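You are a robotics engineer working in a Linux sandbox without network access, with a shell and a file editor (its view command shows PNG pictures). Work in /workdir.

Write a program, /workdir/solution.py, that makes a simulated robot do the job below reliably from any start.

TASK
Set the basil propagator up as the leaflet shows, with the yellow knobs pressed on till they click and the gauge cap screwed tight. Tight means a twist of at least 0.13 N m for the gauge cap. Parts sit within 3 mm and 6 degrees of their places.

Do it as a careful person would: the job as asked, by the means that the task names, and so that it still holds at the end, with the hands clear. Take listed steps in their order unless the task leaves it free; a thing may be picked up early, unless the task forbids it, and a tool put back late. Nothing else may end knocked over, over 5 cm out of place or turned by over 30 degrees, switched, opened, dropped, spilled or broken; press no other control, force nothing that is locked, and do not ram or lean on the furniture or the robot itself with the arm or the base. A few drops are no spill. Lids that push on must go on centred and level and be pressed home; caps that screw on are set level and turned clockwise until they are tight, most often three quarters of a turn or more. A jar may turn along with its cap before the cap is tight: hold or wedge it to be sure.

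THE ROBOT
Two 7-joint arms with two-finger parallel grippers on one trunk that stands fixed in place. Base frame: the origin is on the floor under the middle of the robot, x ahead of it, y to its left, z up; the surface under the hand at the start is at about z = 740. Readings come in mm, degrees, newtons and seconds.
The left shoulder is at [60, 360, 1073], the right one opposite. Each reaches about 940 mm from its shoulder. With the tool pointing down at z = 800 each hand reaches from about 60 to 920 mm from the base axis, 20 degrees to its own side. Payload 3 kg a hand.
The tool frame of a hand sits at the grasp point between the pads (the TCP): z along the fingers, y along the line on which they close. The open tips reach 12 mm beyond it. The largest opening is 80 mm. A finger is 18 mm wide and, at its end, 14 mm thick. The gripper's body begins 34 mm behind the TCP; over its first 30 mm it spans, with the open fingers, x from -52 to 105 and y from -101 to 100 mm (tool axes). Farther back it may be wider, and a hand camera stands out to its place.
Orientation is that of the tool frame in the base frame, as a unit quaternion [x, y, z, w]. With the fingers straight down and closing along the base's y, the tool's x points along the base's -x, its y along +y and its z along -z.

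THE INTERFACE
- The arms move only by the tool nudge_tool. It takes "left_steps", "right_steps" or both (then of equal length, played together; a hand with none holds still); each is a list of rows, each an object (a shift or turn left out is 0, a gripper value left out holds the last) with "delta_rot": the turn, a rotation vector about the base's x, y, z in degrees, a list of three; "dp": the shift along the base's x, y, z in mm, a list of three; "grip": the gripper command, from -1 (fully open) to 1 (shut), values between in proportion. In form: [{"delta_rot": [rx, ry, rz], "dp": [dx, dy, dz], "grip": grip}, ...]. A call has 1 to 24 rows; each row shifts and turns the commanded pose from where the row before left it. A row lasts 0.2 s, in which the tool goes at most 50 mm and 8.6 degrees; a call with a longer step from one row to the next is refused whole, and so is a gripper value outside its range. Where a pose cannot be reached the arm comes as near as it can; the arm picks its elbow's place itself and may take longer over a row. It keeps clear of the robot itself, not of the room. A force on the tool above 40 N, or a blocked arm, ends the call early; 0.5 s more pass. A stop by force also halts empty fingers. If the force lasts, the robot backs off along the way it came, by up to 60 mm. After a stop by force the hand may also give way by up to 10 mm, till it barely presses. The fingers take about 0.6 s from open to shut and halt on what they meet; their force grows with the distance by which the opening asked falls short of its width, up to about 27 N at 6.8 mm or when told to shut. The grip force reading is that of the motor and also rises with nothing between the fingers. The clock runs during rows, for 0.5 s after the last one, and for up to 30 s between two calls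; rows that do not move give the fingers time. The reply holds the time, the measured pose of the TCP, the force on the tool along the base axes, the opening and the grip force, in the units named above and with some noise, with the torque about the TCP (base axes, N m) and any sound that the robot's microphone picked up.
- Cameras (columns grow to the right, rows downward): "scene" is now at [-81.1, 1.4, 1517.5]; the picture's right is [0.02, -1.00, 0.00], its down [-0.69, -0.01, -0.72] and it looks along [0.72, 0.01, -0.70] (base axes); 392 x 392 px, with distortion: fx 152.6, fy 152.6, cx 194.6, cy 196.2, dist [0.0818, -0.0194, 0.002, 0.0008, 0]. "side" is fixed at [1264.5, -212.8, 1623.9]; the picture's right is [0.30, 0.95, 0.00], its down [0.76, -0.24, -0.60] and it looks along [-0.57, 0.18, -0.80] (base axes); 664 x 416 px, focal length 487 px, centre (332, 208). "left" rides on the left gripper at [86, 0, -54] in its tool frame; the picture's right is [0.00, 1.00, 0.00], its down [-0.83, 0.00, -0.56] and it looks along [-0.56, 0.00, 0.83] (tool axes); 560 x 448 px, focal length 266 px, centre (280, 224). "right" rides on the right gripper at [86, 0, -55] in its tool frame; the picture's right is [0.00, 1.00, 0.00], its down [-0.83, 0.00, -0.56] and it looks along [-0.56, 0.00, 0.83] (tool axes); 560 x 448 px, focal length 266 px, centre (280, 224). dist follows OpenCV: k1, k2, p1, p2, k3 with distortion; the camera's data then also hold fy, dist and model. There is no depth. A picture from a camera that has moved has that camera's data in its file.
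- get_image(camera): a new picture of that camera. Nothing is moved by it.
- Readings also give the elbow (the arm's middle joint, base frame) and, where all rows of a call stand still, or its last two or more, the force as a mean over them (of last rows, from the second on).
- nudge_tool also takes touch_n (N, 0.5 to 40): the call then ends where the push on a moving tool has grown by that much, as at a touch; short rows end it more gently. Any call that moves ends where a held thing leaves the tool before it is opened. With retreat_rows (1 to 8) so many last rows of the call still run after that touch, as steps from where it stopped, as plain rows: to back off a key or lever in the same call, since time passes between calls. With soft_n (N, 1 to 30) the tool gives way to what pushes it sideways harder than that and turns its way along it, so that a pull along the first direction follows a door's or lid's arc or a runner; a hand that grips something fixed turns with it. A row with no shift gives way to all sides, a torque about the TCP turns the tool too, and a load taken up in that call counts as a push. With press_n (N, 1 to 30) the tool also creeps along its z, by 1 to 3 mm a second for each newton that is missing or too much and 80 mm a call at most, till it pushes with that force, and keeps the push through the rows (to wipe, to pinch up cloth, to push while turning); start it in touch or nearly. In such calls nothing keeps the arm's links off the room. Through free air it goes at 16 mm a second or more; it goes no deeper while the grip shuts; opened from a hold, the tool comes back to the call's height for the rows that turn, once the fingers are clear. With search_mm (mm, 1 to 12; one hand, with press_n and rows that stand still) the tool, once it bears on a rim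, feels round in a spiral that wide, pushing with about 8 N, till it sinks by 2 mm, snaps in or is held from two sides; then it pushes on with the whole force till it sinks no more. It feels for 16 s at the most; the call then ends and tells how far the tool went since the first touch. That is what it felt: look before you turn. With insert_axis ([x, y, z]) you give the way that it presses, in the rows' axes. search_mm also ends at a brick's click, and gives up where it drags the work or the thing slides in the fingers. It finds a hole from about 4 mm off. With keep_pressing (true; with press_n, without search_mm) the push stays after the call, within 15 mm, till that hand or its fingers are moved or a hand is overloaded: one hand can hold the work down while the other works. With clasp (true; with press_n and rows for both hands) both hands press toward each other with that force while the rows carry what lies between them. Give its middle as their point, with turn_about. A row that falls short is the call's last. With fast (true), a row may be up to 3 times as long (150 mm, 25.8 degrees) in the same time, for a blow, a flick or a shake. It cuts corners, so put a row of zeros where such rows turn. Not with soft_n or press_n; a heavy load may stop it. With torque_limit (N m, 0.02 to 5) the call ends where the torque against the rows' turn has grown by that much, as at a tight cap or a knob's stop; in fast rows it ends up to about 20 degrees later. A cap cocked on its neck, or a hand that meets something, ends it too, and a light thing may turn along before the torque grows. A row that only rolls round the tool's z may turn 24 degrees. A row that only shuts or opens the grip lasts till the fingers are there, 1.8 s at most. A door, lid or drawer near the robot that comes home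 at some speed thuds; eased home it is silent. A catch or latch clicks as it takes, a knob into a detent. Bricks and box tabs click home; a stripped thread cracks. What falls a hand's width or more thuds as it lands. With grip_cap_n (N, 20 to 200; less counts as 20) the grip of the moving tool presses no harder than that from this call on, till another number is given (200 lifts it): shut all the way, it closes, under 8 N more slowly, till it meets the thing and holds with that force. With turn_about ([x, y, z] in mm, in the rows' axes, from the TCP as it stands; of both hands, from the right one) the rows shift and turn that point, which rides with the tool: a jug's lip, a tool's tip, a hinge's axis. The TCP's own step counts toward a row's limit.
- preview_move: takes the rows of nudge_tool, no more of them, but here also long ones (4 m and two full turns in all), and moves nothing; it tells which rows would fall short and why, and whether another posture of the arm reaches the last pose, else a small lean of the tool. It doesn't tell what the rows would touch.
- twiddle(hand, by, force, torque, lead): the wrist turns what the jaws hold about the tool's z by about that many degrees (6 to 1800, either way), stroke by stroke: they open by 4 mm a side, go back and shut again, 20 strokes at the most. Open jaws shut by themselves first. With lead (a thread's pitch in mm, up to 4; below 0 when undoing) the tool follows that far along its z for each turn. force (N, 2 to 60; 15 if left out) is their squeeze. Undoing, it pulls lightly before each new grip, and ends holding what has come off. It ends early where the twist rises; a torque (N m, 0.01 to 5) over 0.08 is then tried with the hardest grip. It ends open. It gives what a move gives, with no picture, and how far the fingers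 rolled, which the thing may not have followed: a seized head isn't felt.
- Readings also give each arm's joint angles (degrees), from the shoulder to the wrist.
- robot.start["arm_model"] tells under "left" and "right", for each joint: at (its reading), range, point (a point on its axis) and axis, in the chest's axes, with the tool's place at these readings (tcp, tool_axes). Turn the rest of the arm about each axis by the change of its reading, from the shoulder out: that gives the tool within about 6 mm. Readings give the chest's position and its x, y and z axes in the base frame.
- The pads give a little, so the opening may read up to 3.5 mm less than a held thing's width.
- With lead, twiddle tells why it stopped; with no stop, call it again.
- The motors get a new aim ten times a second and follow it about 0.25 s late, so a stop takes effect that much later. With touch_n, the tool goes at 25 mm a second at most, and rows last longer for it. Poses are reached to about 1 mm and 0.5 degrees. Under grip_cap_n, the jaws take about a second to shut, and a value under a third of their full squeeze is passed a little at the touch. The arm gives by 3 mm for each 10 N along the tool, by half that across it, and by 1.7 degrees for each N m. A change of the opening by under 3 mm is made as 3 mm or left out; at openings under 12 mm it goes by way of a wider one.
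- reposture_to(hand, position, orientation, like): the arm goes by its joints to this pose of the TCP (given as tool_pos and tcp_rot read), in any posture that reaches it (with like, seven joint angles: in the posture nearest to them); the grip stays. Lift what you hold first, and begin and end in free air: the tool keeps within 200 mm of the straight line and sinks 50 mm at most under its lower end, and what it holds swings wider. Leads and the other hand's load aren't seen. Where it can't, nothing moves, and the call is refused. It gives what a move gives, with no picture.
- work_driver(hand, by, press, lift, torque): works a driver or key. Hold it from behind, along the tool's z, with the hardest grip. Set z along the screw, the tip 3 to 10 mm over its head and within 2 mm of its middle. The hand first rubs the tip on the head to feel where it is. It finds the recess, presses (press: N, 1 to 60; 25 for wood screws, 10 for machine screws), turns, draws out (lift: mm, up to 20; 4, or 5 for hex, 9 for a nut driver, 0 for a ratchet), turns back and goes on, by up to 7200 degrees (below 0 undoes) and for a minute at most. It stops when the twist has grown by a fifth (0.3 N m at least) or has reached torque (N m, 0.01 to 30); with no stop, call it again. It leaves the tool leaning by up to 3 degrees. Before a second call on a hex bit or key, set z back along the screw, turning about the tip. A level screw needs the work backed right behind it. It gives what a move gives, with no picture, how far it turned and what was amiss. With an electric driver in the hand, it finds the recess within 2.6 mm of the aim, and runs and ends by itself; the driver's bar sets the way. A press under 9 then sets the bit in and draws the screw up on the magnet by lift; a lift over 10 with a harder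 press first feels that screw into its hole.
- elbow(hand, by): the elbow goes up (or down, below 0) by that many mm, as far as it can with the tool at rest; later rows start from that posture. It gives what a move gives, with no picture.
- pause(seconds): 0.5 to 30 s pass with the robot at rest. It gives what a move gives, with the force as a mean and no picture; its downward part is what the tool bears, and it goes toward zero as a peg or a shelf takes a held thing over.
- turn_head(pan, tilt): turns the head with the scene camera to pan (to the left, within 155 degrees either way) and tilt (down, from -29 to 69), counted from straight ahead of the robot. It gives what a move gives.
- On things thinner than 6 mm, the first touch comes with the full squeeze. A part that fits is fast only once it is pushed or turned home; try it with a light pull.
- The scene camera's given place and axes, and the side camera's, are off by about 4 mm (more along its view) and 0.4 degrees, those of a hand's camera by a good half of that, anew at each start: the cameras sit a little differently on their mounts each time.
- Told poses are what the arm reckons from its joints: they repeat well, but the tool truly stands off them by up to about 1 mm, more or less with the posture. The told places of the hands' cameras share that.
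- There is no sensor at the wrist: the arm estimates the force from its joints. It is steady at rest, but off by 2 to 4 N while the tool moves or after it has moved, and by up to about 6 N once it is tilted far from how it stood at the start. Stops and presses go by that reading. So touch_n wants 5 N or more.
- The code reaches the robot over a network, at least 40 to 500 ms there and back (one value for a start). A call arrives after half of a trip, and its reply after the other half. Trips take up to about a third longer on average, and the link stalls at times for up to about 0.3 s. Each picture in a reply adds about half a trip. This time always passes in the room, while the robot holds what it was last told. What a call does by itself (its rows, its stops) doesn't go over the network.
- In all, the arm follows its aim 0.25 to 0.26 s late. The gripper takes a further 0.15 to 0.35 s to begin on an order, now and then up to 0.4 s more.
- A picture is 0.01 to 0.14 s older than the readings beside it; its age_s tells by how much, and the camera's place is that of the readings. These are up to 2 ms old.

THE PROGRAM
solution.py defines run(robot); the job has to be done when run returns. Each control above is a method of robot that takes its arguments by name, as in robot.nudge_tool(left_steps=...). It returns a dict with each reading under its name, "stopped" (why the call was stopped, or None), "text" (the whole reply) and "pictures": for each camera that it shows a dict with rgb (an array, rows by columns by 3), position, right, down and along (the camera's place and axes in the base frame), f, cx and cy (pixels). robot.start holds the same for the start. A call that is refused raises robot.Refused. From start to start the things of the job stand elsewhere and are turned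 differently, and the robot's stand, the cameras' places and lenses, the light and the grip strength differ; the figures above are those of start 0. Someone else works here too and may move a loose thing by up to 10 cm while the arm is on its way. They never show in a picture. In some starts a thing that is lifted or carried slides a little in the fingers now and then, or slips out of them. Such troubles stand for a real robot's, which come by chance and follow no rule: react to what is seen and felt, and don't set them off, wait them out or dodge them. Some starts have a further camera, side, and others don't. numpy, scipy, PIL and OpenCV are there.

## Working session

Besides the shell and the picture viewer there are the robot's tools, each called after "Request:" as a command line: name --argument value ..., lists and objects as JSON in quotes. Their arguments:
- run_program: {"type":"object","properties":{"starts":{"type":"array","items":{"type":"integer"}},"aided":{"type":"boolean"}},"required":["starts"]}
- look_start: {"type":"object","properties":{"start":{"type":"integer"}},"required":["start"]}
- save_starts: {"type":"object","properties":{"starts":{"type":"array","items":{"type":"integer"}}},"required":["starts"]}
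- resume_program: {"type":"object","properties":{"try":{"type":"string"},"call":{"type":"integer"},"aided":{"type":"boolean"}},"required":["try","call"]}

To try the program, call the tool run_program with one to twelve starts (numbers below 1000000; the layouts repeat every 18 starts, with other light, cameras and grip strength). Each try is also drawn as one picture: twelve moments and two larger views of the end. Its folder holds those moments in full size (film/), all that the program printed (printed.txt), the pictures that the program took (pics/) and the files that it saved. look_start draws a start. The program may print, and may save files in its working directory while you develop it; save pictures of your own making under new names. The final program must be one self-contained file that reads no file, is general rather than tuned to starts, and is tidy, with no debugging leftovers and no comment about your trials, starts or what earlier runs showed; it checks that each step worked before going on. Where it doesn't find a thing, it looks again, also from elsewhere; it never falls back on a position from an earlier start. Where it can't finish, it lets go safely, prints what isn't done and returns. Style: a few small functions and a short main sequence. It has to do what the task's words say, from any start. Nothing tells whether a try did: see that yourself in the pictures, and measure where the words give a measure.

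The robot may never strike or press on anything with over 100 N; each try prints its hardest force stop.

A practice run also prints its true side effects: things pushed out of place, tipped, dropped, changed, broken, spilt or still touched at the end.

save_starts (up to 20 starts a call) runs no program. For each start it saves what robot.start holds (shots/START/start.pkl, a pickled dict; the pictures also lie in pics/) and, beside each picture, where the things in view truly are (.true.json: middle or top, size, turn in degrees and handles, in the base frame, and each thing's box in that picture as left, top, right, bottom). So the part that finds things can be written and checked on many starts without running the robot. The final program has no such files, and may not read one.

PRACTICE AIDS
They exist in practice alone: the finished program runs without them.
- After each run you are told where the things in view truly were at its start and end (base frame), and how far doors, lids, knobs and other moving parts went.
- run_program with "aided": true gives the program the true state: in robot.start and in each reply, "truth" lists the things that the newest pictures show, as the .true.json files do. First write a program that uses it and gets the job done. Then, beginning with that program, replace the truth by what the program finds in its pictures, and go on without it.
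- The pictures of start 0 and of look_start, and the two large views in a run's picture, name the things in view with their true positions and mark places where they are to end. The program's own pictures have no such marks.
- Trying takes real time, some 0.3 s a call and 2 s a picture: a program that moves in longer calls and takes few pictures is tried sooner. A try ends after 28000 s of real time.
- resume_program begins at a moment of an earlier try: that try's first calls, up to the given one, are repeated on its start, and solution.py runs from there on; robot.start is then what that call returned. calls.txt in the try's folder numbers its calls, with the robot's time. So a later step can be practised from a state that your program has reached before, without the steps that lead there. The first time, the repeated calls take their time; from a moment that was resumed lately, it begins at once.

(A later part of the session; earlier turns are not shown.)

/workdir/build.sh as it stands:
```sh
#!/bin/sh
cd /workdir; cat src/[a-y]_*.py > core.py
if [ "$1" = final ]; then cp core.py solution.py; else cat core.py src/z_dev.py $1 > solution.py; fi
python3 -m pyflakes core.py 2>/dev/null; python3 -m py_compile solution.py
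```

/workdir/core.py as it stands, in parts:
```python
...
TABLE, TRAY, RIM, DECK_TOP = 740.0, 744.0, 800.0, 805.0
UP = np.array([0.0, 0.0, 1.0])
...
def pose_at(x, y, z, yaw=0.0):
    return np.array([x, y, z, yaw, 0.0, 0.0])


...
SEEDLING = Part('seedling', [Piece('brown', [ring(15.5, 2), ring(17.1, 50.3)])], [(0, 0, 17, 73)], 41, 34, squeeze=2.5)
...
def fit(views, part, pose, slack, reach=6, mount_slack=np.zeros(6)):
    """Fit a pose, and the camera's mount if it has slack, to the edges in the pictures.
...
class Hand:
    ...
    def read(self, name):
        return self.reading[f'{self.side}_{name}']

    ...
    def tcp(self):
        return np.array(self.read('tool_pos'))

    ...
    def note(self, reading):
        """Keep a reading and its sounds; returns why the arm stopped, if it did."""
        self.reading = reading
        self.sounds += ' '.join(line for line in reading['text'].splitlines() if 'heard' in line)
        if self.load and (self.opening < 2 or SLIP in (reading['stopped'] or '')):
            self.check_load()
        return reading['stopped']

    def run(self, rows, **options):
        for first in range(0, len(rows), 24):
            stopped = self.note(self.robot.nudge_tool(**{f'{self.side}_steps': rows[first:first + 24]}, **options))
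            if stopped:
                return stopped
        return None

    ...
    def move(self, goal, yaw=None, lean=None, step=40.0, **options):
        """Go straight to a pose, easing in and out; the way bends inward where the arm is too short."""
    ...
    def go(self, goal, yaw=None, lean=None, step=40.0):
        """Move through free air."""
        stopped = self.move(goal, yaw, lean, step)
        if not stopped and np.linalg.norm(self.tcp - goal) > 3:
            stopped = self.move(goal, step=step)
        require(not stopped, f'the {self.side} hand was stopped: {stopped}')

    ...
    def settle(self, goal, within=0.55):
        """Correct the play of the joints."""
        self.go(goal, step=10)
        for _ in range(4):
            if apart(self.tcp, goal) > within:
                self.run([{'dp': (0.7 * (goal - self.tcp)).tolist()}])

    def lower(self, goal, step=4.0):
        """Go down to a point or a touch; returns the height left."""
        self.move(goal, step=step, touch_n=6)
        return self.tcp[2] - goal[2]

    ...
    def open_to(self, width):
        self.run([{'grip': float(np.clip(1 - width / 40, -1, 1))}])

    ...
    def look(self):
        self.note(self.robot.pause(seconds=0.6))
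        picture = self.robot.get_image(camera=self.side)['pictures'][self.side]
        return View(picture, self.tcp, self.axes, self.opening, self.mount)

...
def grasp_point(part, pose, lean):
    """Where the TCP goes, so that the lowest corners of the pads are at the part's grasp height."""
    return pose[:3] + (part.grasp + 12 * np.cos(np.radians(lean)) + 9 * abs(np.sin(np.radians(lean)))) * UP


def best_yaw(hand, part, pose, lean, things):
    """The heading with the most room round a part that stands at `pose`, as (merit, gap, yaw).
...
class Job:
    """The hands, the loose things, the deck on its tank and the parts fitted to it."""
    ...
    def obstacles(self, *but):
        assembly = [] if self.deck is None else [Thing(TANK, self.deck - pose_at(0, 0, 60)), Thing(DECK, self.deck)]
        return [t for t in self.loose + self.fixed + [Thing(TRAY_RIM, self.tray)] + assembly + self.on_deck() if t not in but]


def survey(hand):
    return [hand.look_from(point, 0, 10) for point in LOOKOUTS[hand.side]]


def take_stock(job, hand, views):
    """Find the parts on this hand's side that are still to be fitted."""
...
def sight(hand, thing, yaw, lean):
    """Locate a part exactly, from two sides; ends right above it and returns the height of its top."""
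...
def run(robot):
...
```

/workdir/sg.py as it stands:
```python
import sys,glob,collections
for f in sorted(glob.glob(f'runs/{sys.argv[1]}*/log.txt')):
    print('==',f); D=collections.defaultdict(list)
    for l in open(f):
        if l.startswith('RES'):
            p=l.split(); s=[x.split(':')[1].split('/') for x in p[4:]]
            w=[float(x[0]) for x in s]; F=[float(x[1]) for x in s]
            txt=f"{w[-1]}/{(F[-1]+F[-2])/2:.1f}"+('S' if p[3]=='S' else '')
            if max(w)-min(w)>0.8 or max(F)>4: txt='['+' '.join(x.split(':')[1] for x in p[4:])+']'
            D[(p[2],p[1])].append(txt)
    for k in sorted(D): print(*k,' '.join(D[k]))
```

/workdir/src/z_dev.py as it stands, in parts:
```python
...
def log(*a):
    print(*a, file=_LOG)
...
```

Request:
run_program --starts '[216,217,218]'

```text
start 216: the program ran to its end; ended at 1258 s after 712 calls; force stops 0; side effects: none; picture: runs/021_start216/film.png
truly, at the start (base frame, mm): propagator tank middle [698.0, -28.0, 778.0], turned -175.0 degrees; planting deck middle [670.0, 291.0, 758.0], turned -90.0 degrees; level float middle [850.0, 341.0, 796.0], turned -90.0 degrees; seedling pot middle [633.0, -224.0, 766.0], turned -89.0 degrees; basil seedling middle [635.0, -306.0, 780.0], turned -179.0 degrees; clear dome middle [637.0, -391.0, 776.0], turned -89.0 degrees; seedling pot middle [711.0, -222.0, 766.0], turned -89.0 degrees; basil seedling middle [713.0, -304.0, 780.0], turned -144.0 degrees; clear dome middle [715.0, -389.0, 776.0], turned -89.0 degrees; seedling pot middle [789.0, -221.0, 766.0], turned -89.0 degrees; basil seedling middle [791.0, -303.0, 780.0], turned -109.0 degrees; clear dome middle [793.0, -388.0, 776.0], turned -89.0 degrees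; seedling pot middle [867.0, -219.0, 766.0], turned -89.0 degrees; basil seedling middle [869.0, -301.0, 780.0], turned -74.0 degrees; clear dome middle [871.0, -386.0, 776.0], turned -89.0 degrees; locking knob middle [813.0, 418.0, 751.0], turned -134.0 degrees
truly, at the end (base frame, mm): propagator tank middle [698.0, -28.0, 778.0], turned -175.0 degrees; planting deck middle [670.0, 291.0, 758.0], turned -90.0 degrees; level float middle [850.0, 341.0, 796.0], turned -90.0 degrees; seedling pot middle [633.0, -224.0, 766.0], turned -89.0 degrees; basil seedling middle [635.0, -308.0, 780.0], turned -179.0 degrees; clear dome middle [637.0, -391.0, 776.0], turned -89.0 degrees; seedling pot middle [711.0, -222.0, 766.0], turned -89.0 degrees; basil seedling middle [713.0, -307.0, 780.0], turned -143.0 degrees; clear dome middle [715.0, -389.0, 776.0], turned -89.0 degrees; seedling pot middle [789.0, -221.0, 766.0], turned -89.0 degrees; basil seedling middle [792.0, -306.0, 780.0], turned -109.0 degrees; clear dome middle [793.0, -388.0, 776.0], turned -89.0 degrees; seedling pot middle [867.0, -219.0, 766.0], turned -89.0 degrees; basil seedling middle [869.0, -304.0, 780.0], turned -75.0 degrees; clear dome middle [871.0, -386.0, 776.0], turned -89.0 degrees; locking knob middle [813.0, 418.0, 751.0], turned -134.0 degrees

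start 217: the program ran to its end; ended at 1106 s after 714 calls; force stops 0; side effects: none; picture: runs/021_start217/film.png
truly, at the start (base frame, mm): propagator tank middle [761.0, -55.0, 778.0], turned -9.0 degrees; planting deck middle [649.0, 241.0, 758.0], turned -88.0 degrees; level float middle [827.0, 298.0, 796.0], turned -88.0 degrees; seedling pot middle [630.0, -281.0, 766.0], turned -90.0 degrees; basil seedling middle [630.0, -363.0, 780.0], turned -180.0 degrees; clear dome middle [631.0, -448.0, 776.0], turned -90.0 degrees; seedling pot middle [708.0, -281.0, 766.0], turned -90.0 degrees; basil seedling middle [708.0, -363.0, 780.0], turned -145.0 degrees; clear dome middle [709.0, -448.0, 776.0], turned -90.0 degrees; seedling pot middle [786.0, -281.0, 766.0], turned -90.0 degrees; basil seedling middle [786.0, -363.0, 780.0], turned -110.0 degrees; clear dome middle [787.0, -448.0, 776.0], turned -90.0 degrees; seedling pot middle [864.0, -281.0, 766.0], turned -90.0 degrees; basil seedling middle [864.0, -363.0, 780.0], turned -75.0 degrees; clear dome middle [865.0, -448.0, 776.0], turned -90.0 degrees; locking knob middle [804.0, 356.0, 751.0], turned 156.0 degrees
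truly, at the end (base frame, mm): propagator tank middle [761.0, -55.0, 778.0], turned -9.0 degrees; planting deck middle [649.0, 241.0, 758.0], turned -88.0 degrees; level float middle [827.0, 298.0, 796.0], turned -88.0 degrees; seedling pot middle [630.0, -281.0, 766.0], turned -90.0 degrees; basil seedling middle [630.0, -364.0, 780.0], turned -180.0 degrees; clear dome middle [631.0, -448.0, 776.0], turned -90.0 degrees; seedling pot middle [708.0, -281.0, 766.0], turned -90.0 degrees; basil seedling middle [709.0, -364.0, 780.0], turned -145.0 degrees; clear dome middle [709.0, -448.0, 776.0], turned -90.0 degrees; seedling pot middle [786.0, -281.0, 766.0], turned -90.0 degrees; basil seedling middle [786.0, -364.0, 780.0], turned -110.0 degrees; clear dome middle [787.0, -448.0, 776.0], turned -90.0 degrees; seedling pot middle [864.0, -281.0, 766.0], turned -90.0 degrees; basil seedling middle [864.0, -363.0, 780.0], turned -75.0 degrees; clear dome middle [865.0, -448.0, 776.0], turned -90.0 degrees; locking knob middle [804.0, 356.0, 751.0], turned 156.0 degrees

start 218: the program ran to its end; ended at 1193 s after 711 calls; force stops 0; side effects: none; picture: runs/021_start218/film.png
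truly, at the start (base frame, mm): propagator tank middle [726.0, -75.0, 778.0], turned -168.0 degrees; planting deck middle [663.0, 237.0, 758.0], turned -89.0 degrees; level float middle [842.0, 289.0, 796.0], turned -89.0 degrees; seedling pot middle [623.0, -261.0, 766.0], turned -93.0 degrees; basil seedling middle [619.0, -343.0, 780.0], turned 177.0 degrees; clear dome middle [615.0, -428.0, 776.0], turned -93.0 degrees; seedling pot middle [701.0, -265.0, 766.0], turned -93.0 degrees; basil seedling middle [697.0, -347.0, 780.0], turned -148.0 degrees; clear dome middle [693.0, -432.0, 776.0], turned -93.0 degrees; seedling pot middle [779.0, -268.0, 766.0], turned -93.0 degrees; basil seedling middle [775.0, -350.0, 780.0], turned -113.0 degrees; clear dome middle [771.0, -435.0, 776.0], turned -93.0 degrees; seedling pot middle [857.0, -272.0, 766.0], turned -93.0 degrees; basil seedling middle [853.0, -354.0, 780.0], turned -78.0 degrees; clear dome middle [849.0, -439.0, 776.0], turned -93.0 degrees; locking knob middle [784.0, 329.0, 751.0], turned -179.0 degrees
truly, at the end (base frame, mm): propagator tank middle [726.0, -75.0, 778.0], turned -168.0 degrees; planting deck middle [663.0, 237.0, 758.0], turned -89.0 degrees; level float middle [842.0, 289.0, 796.0], turned -89.0 degrees; seedling pot middle [623.0, -261.0, 766.0], turned -93.0 degrees; basil seedling middle [619.0, -345.0, 780.0], turned 178.0 degrees; clear dome middle [615.0, -428.0, 776.0], turned -93.0 degrees; seedling pot middle [701.0, -265.0, 766.0], turned -93.0 degrees; basil seedling middle [697.0, -348.0, 780.0], turned -147.0 degrees; clear dome middle [693.0, -432.0, 776.0], turned -93.0 degrees; seedling pot middle [779.0, -268.0, 766.0], turned -93.0 degrees; basil seedling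 middle [775.0, -351.0, 780.0], turned -111.0 degrees; clear dome middle [771.0, -435.0, 776.0], turned -93.0 degrees; seedling pot middle [857.0, -272.0, 766.0], turned -93.0 degrees; basil seedling middle [853.0, -355.0, 780.0], turned -77.0 degrees; clear dome middle [849.0, -439.0, 776.0], turned -93.0 degrees; locking knob middle [784.0, 329.0, 751.0], turned -179.0 degrees
```

```bash
cd /workdir && python3 sg.py 021
```

```text
== runs/021_start216/log.txt
33.0 air 33.0/0.0
33.0 plug0 33.0/0.3 33.3/0.5 [30.8/1.2 33.9/0.1 33.9/0.1] 33.0/0.2 33.0/0.2 33.3/0.5 32.8/0.8 32.8/0.8
33.0 plug1 32.5/0.2 32.8/0.3 32.8/0.2 33.0/0.5 33.3/0.8 33.9/0.1 33.0/0.3 33.3/0.5
33.0 plug2 34.2/0.1 33.3/0.4 33.3/0.0 33.3/0.1 33.3/0.1 33.3/0.0 33.3/0.1 33.3/0.1
33.0 plug3 32.5/0.3 33.3/0.4 [31.1/1.5 33.9/0.0 33.9/0.1] 33.0/0.4 33.3/0.2 33.9/0.1 33.0/0.7 33.0/0.2
33.3 air 33.0/0.1
33.3 plug0 33.3/0.2 33.3/0.7 33.3/0.3 32.8/0.6 33.0/0.2 33.3/0.2 33.6/0.4 33.6/0.1
33.3 plug1 33.0/0.4 33.6/0.1 33.9/0.0 32.8/0.3 33.0/0.3 33.3/0.3 33.0/0.3 33.3/0.6
33.3 plug2 33.3/0.3 33.3/0.1 33.3/0.5 33.3/0.1 33.3/0.1 33.3/0.0 33.3/0.0 33.3/0.0
33.3 plug3 33.6/0.3 [31.4/1.7 34.2/0.0 34.2/0.1] 33.3/0.3 33.0/0.1 33.3/0.6 33.3/0.5 33.0/0.2 33.3/0.6
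33.6 air 33.9/0.1
33.6 plug0 34.2/0.1 34.2/0.1 33.3/0.4 33.9/0.1 33.9/0.1 33.3/0.5 33.6/0.1 33.6/0.1
33.6 plug1 33.9/0.1 33.6/0.2 33.9/0.1 33.9/0.0 33.9/0.0 33.3/0.3 33.9/0.1 34.2/0.1
33.6 plug2 33.3/0.3 34.2/0.1 33.3/0.3 33.3/0.1 33.3/0.1 33.3/0.1 33.3/0.1 33.3/0.1
33.6 plug3 33.3/0.5 33.9/0.3 33.3/0.2 33.9/0.1 34.2/0.1 33.3/0.5 33.9/0.1 34.2/0.1
33.9 air 33.9/0.0
33.9 plug0 34.2/0.0 34.2/0.1 34.2/0.1 33.9/0.1 33.9/0.1 34.2/0.1 34.4/0.1 33.6/0.0
33.9 plug1 33.9/0.2 33.6/0.1 33.9/0.1 33.9/0.1 33.9/0.1 34.2/0.1 33.9/0.1 34.2/0.0
33.9 plug2 34.2/0.2 34.2/0.1 34.2/0.0 34.2/0.1 34.2/0.1 34.2/0.2 34.2/0.1 34.2/0.1
33.9 plug3 34.2/0.1 33.6/0.2 34.2/0.1 33.9/0.1 34.2/0.1 34.2/0.1 33.9/0.1 34.2/0.1
34.2 air 33.9/0.1
34.2 plug0 33.9/0.1 34.2/0.1 34.2/0.1 33.9/0.1 33.9/0.1 34.2/0.0 34.4/0.1 34.7/0.1
34.2 plug1 33.9/0.4 34.7/0.0 33.9/0.0 33.9/0.1 33.9/0.1 34.2/0.1 33.9/0.0 34.2/0.1
34.2 plug2 34.2/0.1 34.2/0.1 34.2/0.2 34.2/0.1 34.2/0.1 34.2/0.1 34.2/0.1 34.2/0.1
34.2 plug3 34.2/0.1 34.7/0.1 34.2/0.1 33.9/0.1 34.2/0.1 34.2/0.1 33.9/0.1 34.2/0.0
== runs/021_start217/log.txt
33.0 air 33.0/0.1
33.0 plug0 31.2/1.5 31.2/1.4 31.2/1.4 31.2/1.5 32.7/0.9 31.2/1.2 31.2/1.4 32.7/0.4
33.0 plug1 31.2/1.5 33.0/0.3 31.2/1.2 31.2/1.6 33.0/0.6 31.2/1.5 33.0/0.5 31.2/1.2
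33.0 plug2 32.7/1.0 31.2/1.7 32.7/0.4 31.2/1.2 32.7/0.2 31.2/1.3 32.7/0.6 31.2/0.8
33.0 plug3 32.7/0.5 33.3/0.5 31.2/1.1 31.2/1.6 31.2/1.2 32.7/0.9 31.2/1.0 31.2/0.9
33.3 air 33.0/0.1
33.3 plug0 33.3/0.4 33.0/0.6 33.3/0.2 33.0/0.6 33.6/0.2 33.0/0.6 33.0/0.4 33.6/0.7
33.3 plug1 33.3/0.8 33.6/0.2 33.3/0.4 33.3/0.4 33.6/0.1 33.3/0.5 33.6/0.4 33.3/0.2
33.3 plug2 33.6/0.3 33.3/0.4 33.6/0.2 33.3/0.5 33.6/0.1 33.3/0.5 33.6/0.3 33.0/0.6
33.3 plug3 33.6/0.6 33.0/0.3 33.3/0.3 33.3/0.3 33.3/0.9 33.6/0.7 33.0/0.5 33.3/0.1
33.6 air 33.9/0.0
33.6 plug0 34.2/0.0 33.3/0.2 33.3/0.2 33.3/0.6 33.3/0.3 33.9/0.3 33.3/0.4 33.3/0.2
33.6 plug1 33.9/0.3 33.3/0.4 34.2/0.1 33.3/0.2 33.3/0.3 34.2/0.1 33.3/0.2 33.9/0.1
33.6 plug2 33.3/0.7 33.9/0.2 33.3/0.1 33.9/0.3 33.3/0.6 33.9/0.3 33.3/0.6 33.9/0.5
33.6 plug3 33.3/0.6 33.9/0.2 33.3/0.9 33.3/0.7 33.3/0.1 33.3/0.3 33.9/0.3 33.3/0.2
33.9 air 33.9/0.1
33.9 plug0 33.9/0.1 34.2/0.1 34.2/0.0 34.2/0.1 34.2/0.1 33.9/0.6 34.2/0.1 34.2/0.1
33.9 plug1 33.9/0.2 34.2/0.0 33.9/0.2 34.2/0.1 34.2/0.0 34.2/0.3 34.2/0.2 33.9/0.5
33.9 plug2 34.2/0.0 33.9/0.1 34.2/0.1 33.9/0.3 34.2/0.1 33.9/0.3 34.2/0.0 33.9/0.4
33.9 plug3 34.2/0.0 33.9/0.2 34.2/0.0 34.2/0.0 34.2/0.1 34.2/0.1 33.9/0.4 34.2/0.1
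34.2 air 33.9/0.0
34.2 plug0 33.9/0.3 34.2/0.1 34.2/0.1 34.2/0.1 34.2/0.1 34.8/0.1 34.2/0.1 34.2/0.1
34.2 plug1 33.9/0.1 34.2/0.1 33.9/0.2 34.2/0.0 34.2/0.1 33.9/0.3 34.2/0.1 33.9/0.2
34.2 plug2 34.2/0.0 33.9/0.3 34.2/0.1 33.9/0.3 34.2/0.1 33.9/0.5 34.2/0.1 34.8/0.1
34.2 plug3 34.2/0.1 34.8/0.2 34.2/0.1 34.2/0.2 34.2/0.0 34.2/0.0 34.8/0.1 34.2/0.1
== runs/021_start218/log.txt
33.0 air 33.1/0.1
33.0 plug0 31.3/1.6 32.8/1.1 33.1/0.7 32.8/1.4 33.1/0.8 32.8/0.8 33.1/0.2 32.8/1.1
33.0 plug1 33.1/0.5 31.3/1.9 32.8/0.8 32.8/0.9 33.1/0.2 33.1/0.0 33.1/0.1 33.1/0.1
33.0 plug2 31.3/1.6 32.8/1.4 33.1/0.8 31.3/1.8 32.8/0.6 33.1/0.1 33.1/0.1 33.9/0.1
33.0 plug3 [31.3/2.9 34.2/0.1 33.1/0.6] 31.3/2.0 31.3/1.5 31.3/1.6 32.8/0.7 33.1/0.6 31.3/1.9 32.8/0.6
33.3 air 33.1/0.1
33.3 plug0 33.3/0.6 33.6/0.3 33.1/0.7 33.6/0.3 33.1/0.6 33.6/0.7 33.1/1.2 33.6/0.7
33.3 plug1 33.1/0.6 33.3/0.4 33.6/0.1 33.6/0.1 33.1/0.5 33.1/0.1 33.1/0.1 33.1/0.0
33.3 plug2 33.3/0.2 33.6/0.3 33.1/0.5 33.6/0.6 33.9/0.1 32.8/0.6 33.1/0.2 33.3/0.3
33.3 plug3 33.1/0.3 33.3/0.5 33.3/0.7 33.3/0.3 33.6/0.5 33.1/0.4 33.3/0.3 33.6/0.3
33.6 air 33.9/0.0
33.6 plug0 33.3/0.7 33.3/0.2 33.9/0.2 33.3/0.7 33.9/0.2 33.3/0.4 33.9/0.4 33.3/0.7
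33.6 plug1 33.9/0.2 33.3/0.6 33.3/0.2 33.6/0.0 33.9/0.1 33.1/0.1 33.1/0.1 33.1/0.1
33.6 plug2 33.3/0.6 33.3/1.0 33.9/0.2 33.3/0.3 33.3/0.4 33.9/0.1 33.9/0.1 33.3/0.4
33.6 plug3 34.2/0.2 33.1/0.1 33.3/0.3 33.3/0.2 33.3/0.5 33.9/0.3 33.3/0.6 33.3/0.2
33.9 air 33.9/0.1
33.9 plug0 34.2/0.2 34.2/0.1 33.9/0.1 34.2/0.2 33.9/0.5 34.2/0.2 33.9/0.3 34.2/0.1
33.9 plug1 33.9/0.4 34.2/0.2 34.2/0.1 33.6/0.1 33.9/0.1 34.2/0.1 34.2/0.1 34.2/0.1
33.9 plug2 34.2/0.3 34.2/0.1 33.9/0.1 34.2/0.2 34.2/0.1 33.9/0.1 33.9/0.0 34.2/0.1
33.9 plug3 33.9/0.2 34.2/0.1 34.2/0.1 34.2/0.1 34.2/0.0 33.6/0.4 34.2/0.1 34.2/0.0
34.2 air 33.9/0.0
34.2 plug0 34.2/0.2 34.2/0.1 34.8/0.1 34.2/0.3 34.8/0.1 34.2/0.3 34.8/0.1 34.2/0.4
34.2 plug1 34.8/0.1 34.2/0.2 34.2/0.0 33.6/0.1 33.9/0.1 34.2/0.2 34.2/0.1 34.2/0.1
34.2 plug2 34.2/0.3 34.2/0.2 34.8/0.1 34.2/0.2 34.2/0.1 33.9/0.1 33.9/0.1 34.2/0.1
34.2 plug3 33.9/0.2 34.2/0.5 34.2/0.1 34.2/0.1 34.2/0.0 34.8/0.1 34.2/0.1 34.2/0.1
```

```bash
cd /workdir && cat > x/e7.py <<'EOF'
def _run(robot):
    job = Job(robot); right = job.right
    job.deck = pose_at(400, 600, 800, 90); job.tray = pose_at(700, 300, 744, 0)
    take_stock(job, right, survey(right))
    S = sorted((t for t in job.loose if t.part is SEEDLING), key=lambda t: t.pose[0])
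    right.open_to(43)
    for k, t in enumerate(S):
        lean = 0 if t.pose[0] < 850 else 6
        _, gap, yaw = best_yaw(right, SEEDLING, t.pose, lean, job.obstacles(t))
        try: top = sight(right, t, yaw, lean)
        except Trouble: continue
        point = grasp_point(SEEDLING, t.pose, lean)
        right.settle(np.r_[point[:2], top + 20]); right.lower(point, 8)
        for w in (33.9, 33.6, 33.6, 33.3, 33.3):
            right.open_to(w); right.note(robot.pause(seconds=1))
            o = [f'{right.opening}/{right.read("grip_force")}', 'S' if right.reading['stopped'] else '']
            def height():
                view = right.look()
                base = pose_at(*right.tcp[:2] + t.pose[:2] - point[:2], TRAY)
                pose, m = max((fit([view], SEEDLING, base + pose_at(0, 0, z), [1, 1, 2, 0, 2, 2]) for z in (0, 4, 8)), key=lambda f: f[1])
                return f'{pose[2] - TRAY:.1f}({m:.2f})'
            o.append(height())
            st = right.move(point + 9 * UP, step=40)
            o += ['S' if st else '', height()]
            if o[-1][0] in '6789':
                st = right.run([{'dp': [0, 0, dz]} for dz in (25, -25, 25, -25, 0, 0)] + [{'dp': [0, dy, 0]} for dy in (12, -12, 12, -12)] + [{}] * 14)
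                right.note(robot.pause(seconds=10))
                o += ['S' if st else '', height(), right.opening]
                right.go(point + 0.5 * UP, step=4); right.open_to(43)
            else:
                right.open_to(43)
            right.settle(point)
            log('HOLD', k, w, *o)
        right.go(point + 60 * UP)
EOF
./build.sh x/e7.py
```

```text
(no output)
```

Request:
run_program --starts '[216,221,223]'

```text
start 216: the program ran to its end; ended at 368 s after 259 calls; force stops 0; side effects: none; picture: runs/022_start216/film.png
truly, at the start (base frame, mm): propagator tank middle [698.0, -28.0, 778.0], turned -175.0 degrees; planting deck middle [670.0, 291.0, 758.0], turned -90.0 degrees; level float middle [850.0, 341.0, 796.0], turned -90.0 degrees; seedling pot middle [633.0, -224.0, 766.0], turned -89.0 degrees; basil seedling middle [635.0, -306.0, 780.0], turned -179.0 degrees; clear dome middle [637.0, -391.0, 776.0], turned -89.0 degrees; seedling pot middle [711.0, -222.0, 766.0], turned -89.0 degrees; basil seedling middle [713.0, -304.0, 780.0], turned -144.0 degrees; clear dome middle [715.0, -389.0, 776.0], turned -89.0 degrees; seedling pot middle [789.0, -221.0, 766.0], turned -89.0 degrees; basil seedling middle [791.0, -303.0, 780.0], turned -109.0 degrees; clear dome middle [793.0, -388.0, 776.0], turned -89.0 degrees; seedling pot middle [867.0, -219.0, 766.0], turned -89.0 degrees; basil seedling middle [869.0, -301.0, 780.0], turned -74.0 degrees; clear dome middle [871.0, -386.0, 776.0], turned -89.0 degrees; locking knob middle [813.0, 418.0, 751.0], turned -134.0 degrees
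truly, at the end (base frame, mm): propagator tank middle [698.0, -28.0, 778.0], turned -175.0 degrees; planting deck middle [670.0, 291.0, 758.0], turned -90.0 degrees; level float middle [850.0, 341.0, 796.0], turned -90.0 degrees; seedling pot middle [633.0, -224.0, 766.0], turned -89.0 degrees; basil seedling middle [639.0, -309.0, 780.0], turned 178.0 degrees; clear dome middle [637.0, -391.0, 776.0], turned -89.0 degrees; seedling pot middle [711.0, -222.0, 766.0], turned -89.0 degrees; basil seedling middle [713.0, -307.0, 780.0], turned -146.0 degrees; clear dome middle [715.0, -389.0, 776.0], turned -89.0 degrees; seedling pot middle [789.0, -221.0, 766.0], turned -89.0 degrees; basil seedling middle [790.0, -305.0, 780.0], turned -113.0 degrees; clear dome middle [793.0, -388.0, 776.0], turned -89.0 degrees; seedling pot middle [867.0, -219.0, 766.0], turned -89.0 degrees; basil seedling middle [870.0, -304.0, 780.0], turned -78.0 degrees; clear dome middle [871.0, -386.0, 776.0], turned -89.0 degrees; locking knob middle [813.0, 418.0, 751.0], turned -134.0 degrees

start 221: the program ran to its end; ended at 462 s after 288 calls; force stops 0; side effects: none; picture: runs/022_start221/film.png
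truly, at the start (base frame, mm): propagator tank middle [779.0, -46.0, 778.0], turned -70.0 degrees; planting deck middle [667.0, 253.0, 758.0], turned -89.0 degrees; level float middle [846.0, 306.0, 796.0], turned -89.0 degrees; seedling pot middle [611.0, -274.0, 766.0], turned -86.0 degrees; basil seedling middle [618.0, -355.0, 780.0], turned -176.0 degrees; clear dome middle [624.0, -440.0, 776.0], turned -86.0 degrees; seedling pot middle [689.0, -268.0, 766.0], turned -86.0 degrees; basil seedling middle [695.0, -349.0, 780.0], turned -141.0 degrees; clear dome middle [702.0, -434.0, 776.0], turned -86.0 degrees; seedling pot middle [767.0, -261.0, 766.0], turned -86.0 degrees; basil seedling middle [773.0, -343.0, 780.0], turned -106.0 degrees; clear dome middle [780.0, -428.0, 776.0], turned -86.0 degrees; seedling pot middle [845.0, -255.0, 766.0], turned -86.0 degrees; basil seedling middle [851.0, -337.0, 780.0], turned -71.0 degrees; clear dome middle [858.0, -422.0, 776.0], turned -86.0 degrees; locking knob middle [874.0, 260.0, 751.0], turned 114.0 degrees
truly, at the end (base frame, mm): propagator tank middle [779.0, -46.0, 778.0], turned -70.0 degrees; planting deck middle [667.0, 253.0, 758.0], turned -89.0 degrees; level float middle [846.0, 306.0, 796.0], turned -89.0 degrees; seedling pot middle [611.0, -274.0, 766.0], turned -86.0 degrees; basil seedling middle [617.0, -357.0, 780.0], turned -172.0 degrees; clear dome middle [624.0, -440.0, 776.0], turned -86.0 degrees; seedling pot middle [689.0, -268.0, 766.0], turned -86.0 degrees; basil seedling middle [695.0, -351.0, 780.0], turned -141.0 degrees; clear dome middle [702.0, -434.0, 776.0], turned -86.0 degrees; seedling pot middle [767.0, -262.0, 766.0], turned -86.0 degrees; basil seedling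 middle [773.0, -346.0, 780.0], turned -107.0 degrees; clear dome middle [780.0, -428.0, 776.0], turned -86.0 degrees; seedling pot middle [845.0, -255.0, 766.0], turned -86.0 degrees; basil seedling middle [851.0, -340.0, 780.0], turned -71.0 degrees; clear dome middle [858.0, -422.0, 776.0], turned -86.0 degrees; locking knob middle [874.0, 260.0, 751.0], turned 114.0 degrees

start 223: the program ran to its end; ended at 362 s after 262 calls; force stops 0; side effects: none; picture: runs/022_start223/film.png
truly, at the start (base frame, mm): propagator tank middle [716.0, 17.0, 778.0], turned -176.0 degrees; planting deck middle [670.0, 291.0, 758.0], turned -90.0 degrees; level float middle [850.0, 341.0, 796.0], turned -90.0 degrees; seedling pot middle [621.0, -202.0, 766.0], turned -95.0 degrees; basil seedling middle [614.0, -283.0, 780.0], turned 175.0 degrees; clear dome middle [607.0, -368.0, 776.0], turned -95.0 degrees; seedling pot middle [699.0, -208.0, 766.0], turned -95.0 degrees; basil seedling middle [692.0, -290.0, 780.0], turned -150.0 degrees; clear dome middle [685.0, -375.0, 776.0], turned -95.0 degrees; seedling pot middle [776.0, -215.0, 766.0], turned -95.0 degrees; basil seedling middle [770.0, -296.0, 780.0], turned -115.0 degrees; clear dome middle [762.0, -381.0, 776.0], turned -95.0 degrees; seedling pot middle [854.0, -221.0, 766.0], turned -95.0 degrees; basil seedling middle [847.0, -303.0, 780.0], turned -80.0 degrees; clear dome middle [840.0, -388.0, 776.0], turned -95.0 degrees; locking knob middle [882.0, 407.0, 751.0], turned 48.0 degrees
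truly, at the end (base frame, mm): propagator tank middle [716.0, 17.0, 778.0], turned -176.0 degrees; planting deck middle [670.0, 291.0, 758.0], turned -90.0 degrees; level float middle [850.0, 341.0, 796.0], turned -90.0 degrees; seedling pot middle [621.0, -202.0, 766.0], turned -95.0 degrees; basil seedling middle [614.0, -283.0, 780.0], turned 175.0 degrees; clear dome middle [607.0, -368.0, 776.0], turned -95.0 degrees; seedling pot middle [686.0, -236.0, 766.0], turned -96.0 degrees; basil seedling middle [692.0, -293.0, 780.0], turned -148.0 degrees; clear dome middle [685.0, -375.0, 776.0], turned -95.0 degrees; seedling pot middle [776.0, -215.0, 766.0], turned -95.0 degrees; basil seedling middle [769.0, -299.0, 780.0], turned -113.0 degrees; clear dome middle [762.0, -381.0, 776.0], turned -95.0 degrees; seedling pot middle [854.0, -221.0, 766.0], turned -95.0 degrees; basil seedling middle [845.0, -306.0, 780.0], turned -77.0 degrees; clear dome middle [840.0, -388.0, 776.0], turned -95.0 degrees; locking knob middle [882.0, 407.0, 751.0], turned 48.0 degrees
```

```bash
cd /workdir && for r in runs/022_*; do echo == $r; grep HOLD $r/log.txt; tail -2 $r/log.txt | cut -c1-200; done
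```

```text
== runs/022_start216
HOLD 0 33.9 33.9/0.4  2.6(0.79)  2.3(0.87)
HOLD 0 33.6 33.9/0.0  2.2(0.82)  2.1(0.85)
HOLD 0 33.6 33.9/0.0  2.2(0.81)  2.1(0.86)
HOLD 0 33.3 33.0/0.3  1.7(0.79)  9.9(0.78)  10.3(0.80) 33.0
HOLD 0 33.3 33.3/0.3  2.0(0.83)  11.0(0.81)
HOLD 1 33.9 34.2/0.0  2.9(0.77)  1.9(0.83)
HOLD 1 33.6 33.3/0.2  1.4(0.73)  9.6(0.77)  9.9(0.81) 33.3
HOLD 1 33.6 33.3/0.4  1.5(0.71)  10.0(0.80)
HOLD 1 33.3 33.3/0.9  1.8(0.71)  11.4(0.81)
HOLD 1 33.3 33.6/0.1  1.8(0.70)  10.6(0.81)
HOLD 2 33.9 33.6/0.7  2.5(0.81)  2.6(0.84)
HOLD 2 33.6 33.6/0.5  2.1(0.82)  10.4(0.81)
HOLD 2 33.6 33.6/0.7  2.3(0.81)  10.6(0.80)
HOLD 2 33.3 33.6/0.0  2.2(0.82)  2.2(0.84)
HOLD 2 33.3 33.6/0.2  2.3(0.81)  1.9(0.85)
HOLD 3 33.9 33.9/0.3  2.7(0.86)  2.4(0.98)
HOLD 3 33.6 33.9/0.3  2.4(0.88)  12.0(0.95)
HOLD 3 33.6 33.9/0.2  2.6(0.86)  2.3(0.97)
HOLD 3 33.3 32.8/0.7  2.2(0.86)  11.2(0.91)
HOLD 3 33.3 33.0/0.4  2.4(0.87)  10.1(0.90)
HOLD 3 33.3 33.0/0.4  2.4(0.87)  10.1(0.90)
#259 367.8 nudge r n3  [869.7, -303.2, 857.8] F [-0.7, 1.9, -1.0] Tz 0.17 w 43.1 
== runs/022_start221
HOLD 0 33.9 33.9/0.1  1.3(0.82)  1.0(0.81)
HOLD 0 33.6 33.9/0.1  1.4(0.84)  1.2(0.80)
HOLD 0 33.6 33.9/0.1  1.2(0.88)  1.3(0.82)
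HOLD 0 33.3 33.2/0.0  0.9(0.86)  9.3(0.86)  9.3(0.87) 33.2
HOLD 0 33.3 33.2/0.3  0.7(0.87)  8.1(0.87)  8.2(0.88) 33.2
HOLD 1 33.9 34.3/0.1  1.1(0.84)  0.5(0.81)
HOLD 1 33.6 33.2/0.1  0.8(0.82)  9.6(0.82)  9.7(0.82) 33.2
HOLD 1 33.6 33.2/0.0  0.7(0.83)  9.6(0.82)  10.1(0.82) 33.2
HOLD 1 33.3 33.2/0.3  0.9(0.82)  10.2(0.81)
HOLD 1 33.3 33.6/1.0  0.9(0.83)  10.3(0.82)
HOLD 2 33.9 33.6/0.5  1.2(0.83)  10.4(0.83)
HOLD 2 33.6 33.6/0.5  1.0(0.82)  10.3(0.82)
HOLD 2 33.6 33.6/0.5  1.0(0.83)  10.4(0.83)
HOLD 2 33.3 33.9/0.2  1.0(0.82)  0.8(0.84)
HOLD 2 33.3 33.2/1.0  0.6(0.83)  9.0(0.83)  9.5(0.83) 33.2
HOLD 3 33.9 34.3/0.1  1.4(0.99)  1.2(0.98)
HOLD 3 33.6 33.2/0.1  1.4(0.99)  8.9(0.98)  9.4(0.99) 33.2
HOLD 3 33.6 33.2/0.1  1.7(0.99)  9.7(0.98)  10.6(0.98) 33.2
HOLD 3 33.3 33.6/0.7  1.6(0.98)  11.2(0.99)
HOLD 3 33.3 33.6/0.5  1.3(0.98)  8.9(0.98)  9.1(0.98) 33.6
HOLD 3 33.3 33.6/0.5  1.3(0.98)  8.9(0.98)  9.1(0.98) 33.6
#288 462.1 nudge r n3  [853.5, -339.1, 859.3] F [-1.7, -0.4, 0.4] Tz -0.18 w 42.7 
== runs/022_start223
HOLD 0 33.9 34.0/0.0  6.1(0.85)  5.7(0.87)
HOLD 0 33.6 34.0/0.1  6.1(0.87)  6.1(0.90)  5.1(0.89) 34.0
HOLD 0 33.6 34.0/0.1  6.2(0.86)  5.9(0.88)
HOLD 0 33.3 33.1/0.2  5.8(0.87)  15.1(0.86)
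HOLD 0 33.3 33.2/0.1  5.7(0.84)  14.8(0.85)
HOLD 1 33.9 34.2/0.0  10.1(0.07)  5.1(0.08)
HOLD 1 33.6 33.2/0.0  9.8(0.10)  11.7(0.10)
HOLD 1 33.6 33.2/0.1  9.1(0.10)  8.4(0.08)  -1.6(0.06) 33.2
HOLD 1 33.3 33.2/0.2  9.6(0.09)  4.8(0.07)
HOLD 1 33.3 33.2/0.0  5.0(0.08)  7.6(0.11)  -1.0(0.08) 33.2
HOLD 2 33.9 34.2/0.1  6.0(0.83)  6.1(0.86)  6.3(0.86) 34.2
HOLD 2 33.6 33.3/0.8  5.9(0.86)  13.9(0.83)
HOLD 2 33.6 33.4/0.0  5.7(0.85)  14.7(0.81)
HOLD 2 33.3 33.5/0.3  6.1(0.85)  13.5(0.80)
HOLD 2 33.3 33.5/0.7  5.8(0.85)  14.8(0.83)
HOLD 3 33.9 33.7/0.4  6.3(0.95)  5.6(0.96)
HOLD 3 33.6 33.7/0.1  6.3(0.98)  14.6(0.92)
HOLD 3 33.6 33.7/0.0  5.7(0.94)  5.6(0.98)
HOLD 3 33.3 33.7/0.1  6.0(0.96)  5.7(0.98)
HOLD 3 33.3 33.7/0.0  6.2(0.98)  5.8(0.97)
HOLD 3 33.3 33.7/0.0  6.2(0.98)  5.8(0.97)
#262 362.1 nudge r n3  [848.3, -307.3, 858.6] F [-2.2, 0.1, 1.0] Tz -0.02 w 42.7 
```

```bash
cd /workdir && cat > st.py <<'EOF'
import sys,glob,re
# per run: slides, troubles, force stops
for f in sorted(sum((glob.glob(f'runs/{a}*/log.txt') for a in sys.argv[1:]),[])):
    print('==',f.split('/')[1]); cur='deck'; n=0
    for l in open(f):
        if l.startswith('INSTALL'): cur=l.split()[1]; n+=1
        if l.startswith('in hand'):
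            v=[float(x) for x in re.findall(r'-?\d+\.?\d*(?:e-?\d+)?',l)]
            if max(map(abs,v[:3]))>2.6 or v[-1]<0.45: print('  ',n,cur,re.sub(' +',' ',l.strip()))
        if re.match('TROUBLE|NOT SEATED \[|push on top|Traceback',l): print('  ',n,cur,l.strip()[:150])
        if l.startswith('#') and re.search('above 40|over 40|overload|blocked|force limit|too much',l): print('  ',n,cur,l.strip()[:330])
EOF
python3 st.py 019; grep -h 'stopped' runs/019_start217/log.txt runs/019_start224/log.txt | grep -v -E 'left the tool' | sed 's/.*stopped/stopped/' | sed 's/[0-9.]\+/N/g' | sort | uniq -c | sort -rn | cut -c1-250
```

```text
== 019_start216
   3 knob TROUBLE the knob is not where it was seen 300.6
   12 seedling in hand [-0.2 -0.3 -0.3] [ 2. -0.1] 0.09
   12 seedling TROUBLE the seedling is not in the fingers 1005.4
== 019_start217
   7 pot in hand [ 1.3 -0.3 7.5] [0. 0.5] 0.67
== 019_start218
   7 pot TROUBLE the pot is not where it was seen 580.0
   12 seedling in hand [-0.2 0. 4.7] [-0.1 1.1] 0.11
   12 seedling TROUBLE the seedling is not in the fingers 853.0
   18 dome in hand [ 0.8 -1. 1.4] [-1.3 1.8] 0.44
== 019_start220
   0 deck TROUBLE the deck is not in the fingers 121.0
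   4 knob TROUBLE the knob is not where it was seen 385.1
   17 dome in hand [ 0.8 -0.3 3.6] [-1.3 1.7] 0.71
   18 dome in hand [ 0.3 -0. 0.8] [-0.6 1.8] 0.42
== 019_start222
== 019_start224
   7 pot in hand [1.3 0.3 3.6] [-0.2 0.4] 0.79
   15 dome in hand [0.2 0.5 7.3] [-0.5 1.2] 0.89
      9 stopped in row N (left hand): the force on the tool changed by as much as was asked; the commanded pose now lies on the row's line, as far along as the tool got
      4 stopped: the twist at the wrist rose to the torque asked for
      4 stopped in row N (left hand): the torque grew by the amount asked; the commanded pose is now the measured one
      3 stopped in row N (left hand): the force on the tool passed its limit at N N (the readings are from after the stop); the commanded pose is now the measured one
      1 stopped in row N (right hand): the force on the tool changed by as much as was asked; the commanded pose now lies on the row's line, as far along as the tool got/workdir/st.py:10: SyntaxWarning: invalid escape sequence '\['
  if re.match('TROUBLE|NOT SEATED \[|push on top|Traceback',l): print('  ',n,cur,l.strip()[:150])
```

```bash
cd /workdir && sed -i "s/re.match('TROUBLE/re.match(r'TROUBLE/; s/'above 40|over 40|overload|blocked|force limit|too much'/'passed its limit|blocked'/" st.py && for r in 217 224; do grep -n -B6 -A5 'passed its limit' runs/019_start$r/log.txt | grep -v '  fit\|  look' | cut -c1-230; echo; done; sed -n 95,116p runs/019_start220/log.txt | cut -c1-200
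```

```text
296-#182 279.0 nudge l n2  [692.4, 58.6, 834.9] F [-1.9, -0.6, 0.1] Tz 0.19 w 17.1 
297-#183 279.8 nudge l n1  [692.4, 58.9, 834.9] F [-1.7, -0.7, 0.0] Tz 0.2 w 17.1 
298-#184 281.7 nudge l n7 {'touch_n': 6} [693.1, 59.4, 822.2] F [-3.5, 1.6, -0.1] Tz 0.02 w 17.1 stopped in row 7 (left hand): the force on the tool changed by as much as was asked; the commanded pose now lies on the row's line, a
299-short [0.3 0.3 1.3]
300:#185 283.6 nudge l n12 {'press_n': 30, 'insert_axis': [0, 0, -1]} [695.8, 58.9, 818.9] F [-3.8, 1.0, 4.7] Tz 0.12 w 17.4 heard: snap|stopped in row 6 (left hand): the force on the tool passed its limit at 40 N (the readings ar
301-#186 285.3 nudge l n6 {'press_n': 4, 'insert_axis': [0, 0, -1]} [695.9, 58.9, 818.9] F [-2.8, 1.1, 4.0] Tz 0.12 w 17.4 
302-#187 286.5 nudge l n1  [696.1, 59.1, 818.9] F [-1.7, 1.5, 3.8] Tz 0.06 w 28.2 
303-#188 288.7 nudge l n8  [695.8, 59.2, 908.7] F [-1.6, -0.6, -0.4] Tz -0.04 w 28.2 
304-#189 289.5 nudge l n1  [692.4, 59.4, 910.2] F [-2.3, 0.6, -0.1] Tz -0.02 w 28.2 

263-in hand [-0.1  0.4  0.1] [-0.3  0.4] 0.87
266-#158 275.4 nudge l n2  [566.5, -141.9, 835.7] F [0.0, -0.9, 2.8] Tz -0.01 w 17.2 
267-#159 277.7 nudge l n7 {'touch_n': 6} [566.2, -142.7, 821.6] F [0.0, -0.8, 3.7] Tz -0.11 w 17.2 stopped in row 7 (left hand): the force on the tool changed by as much as was asked; the commanded pose now lies on the row's line,
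268-short [-0.  -0.4 -0.3]
269:#160 279.4 nudge l n12 {'press_n': 30, 'insert_axis': [0, 0, -1]} [566.7, -143.4, 818.7] F [-0.8, 1.0, 3.9] Tz -0.08 w 17.2 heard: snap|stopped in row 5 (left hand): the force on the tool passed its limit at 40 N (the readings
270-#161 281.4 nudge l n6 {'press_n': 4, 'insert_axis': [0, 0, -1]} [567.1, -143.7, 818.7] F [0.3, 0.5, 4.5] Tz -0.13 w 17.2 
271-#162 282.6 nudge l n1  [567.1, -143.6, 818.6] F [-0.2, -0.6, 4.1] Tz -0.12 w 28.1 
272-#163 284.9 nudge l n8  [566.9, -143.5, 909.1] F [0.8, -0.3, -0.9] Tz -0.07 w 28.1 
273-#164 285.9 nudge l n1  [565.8, -144.6, 910.5] F [1.9, 0.2, -0.6] Tz -0.08 w 28.1 
--
423-in hand [-0.3  0.1 -0. ] [0.8 1.4] 1.0
426-#262 453.5 nudge l n2  [564.1, 63.2, 835.2] F [0.2, -0.5, 1.7] Tz 0.03 w 16.8 
427-#263 455.7 nudge l n7 {'touch_n': 6} [564.0, 63.8, 821.5] F [0.6, -1.9, 2.7] Tz 0.1 w 16.8 stopped in row 7 (left hand): the force on the tool changed by as much as was asked; the commanded pose now lies on the row's line, as 
428-short [-0.   0.1  0.2]
429:#264 458.2 nudge l n12 {'press_n': 30, 'insert_axis': [0, 0, -1]} [564.5, 63.6, 817.9] F [0.2, -0.7, 3.3] Tz 0.1 w 17.2 heard: snap|stopped in row 9 (left hand): the force on the tool passed its limit at 43 N (the readings are
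430-#265 460.2 nudge l n6 {'press_n': 4, 'insert_axis': [0, 0, -1]} [564.5, 63.6, 817.9] F [-0.1, -0.3, 5.0] Tz 0.11 w 17.2 
431-#266 461.6 nudge l n1  [564.5, 63.4, 817.9] F [-0.3, -1.2, 4.2] Tz 0.09 w 28.1 
432-#267 463.9 nudge l n8  [564.9, 63.2, 909.0] F [1.6, -1.9, -0.5] Tz -0.19 w 28.1 
433-#268 464.9 nudge l n1  [565.0, 64.3, 910.1] F [1.2, -2.4, -0.5] Tz -0.13 w 28.1 

  fit tank v[13, 14] -> [611.3  12.6 740.   90.3   0.    0. ] d [3.  3.2 0.  0.5 0.  0. ] m 0.92 
#59 104.9 nudge l n1  [607.5, 8.9, 930.1] F [0.7, 0.5, 0.6] Tz 0.27 w 50.0 
#60 108.6 nudge l n15  [645.8, 290.6, 910.3] F [0.1, -0.6, 0.1] Tz 0.07 w 50.0 
#61 110.0 nudge l n4  [645.1, 289.9, 833.8] F [0.5, -0.7, 0.2] Tz 0.29 w 50.0 
  look 15 left tcp [645.  289.9 833.7] yaw 0 lean 0 w 50.0
  fit deck v[15] -> [645.6 290.  743.8  86.1  -0.   -0. ] d [ 0.1  0.1 -0.2 -0.  -0.  -0. ] m 0.96 
#64 114.0 nudge l n8  [645.7, 289.6, 788.3] F [0.4, -0.2, 1.5] Tz 0.22 w 50.0 
#65 115.8 nudge l n4 {'touch_n': 6} [646.5, 290.4, 764.2] F [0.5, -0.1, 0.9] Tz 0.14 w 50.0 
#66 117.5 nudge l n1  [646.4, 290.4, 764.3] F [0.7, -0.1, 0.4] Tz 0.07 w 29.9 
held 29.9 44.0
  look 16 left tcp [646.4 290.3 764.4] yaw 0 lean 0 w 29.9
  fit deck v[16] -> [645.2 289.7 749.6  85.9  -0.2  -0. ] d [-0.4 -0.7  0.8 -0.2 -0.2  0. ] m 0.34 
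  fit deck v[16] -> [645.3 289.6 743.9  86.1  -0.1  -0.1] d [-0.3 -0.8  0.1 -0.1 -0.  -0. ] m 0.93 
  fit deck v[16] -> [645.3 289.6 743.9  86.1  -0.1  -0.1] d [-0.3 -0.8  4.1 -0.1 -0.  -0. ] m 0.93 
  fit deck v[16] -> [645.5 289.6 738.3  86.   -0.2   0.2] d [-0.1 -0.8  2.5 -0.1 -0.1  0.2] m 0.29 
  fit deck v[16] -> [645.5 289.6 738.3  86.   -0.2   0.2] d [-0.1 -0.8  6.5 -0.2 -0.1  0.3] m 0.29 
in hand [ 0.3 -0.8 -0.1] [-0. -0.] 0.93
#69 121.0 nudge l n5  [645.7, 289.9, 871.9] F [-0.7, 0.2, -0.2] Tz -0.08 w 0.0 stopped in row 5 (left hand): the held thing left the tool; the commanded pose is now the measured one
TROUBLE the deck is not in the fingers 121.0
#70 122.2 nudge l n1  [645.7, 289.9, 871.6] F [-0.2, 0.3, -0.3] Tz -0.06 w 11.0 
#71 123.7 nudge l n4  [645.9, 290.4, 909.8] F [-0.3, 1.3, 0.1] Tz -0.12 w 11.0 
#72 125.6 nudge l n6  [574.3, 229.4, 1001.2] F [0.4, 0.0, -0.5] Tz 0.2 w 11.0 
```

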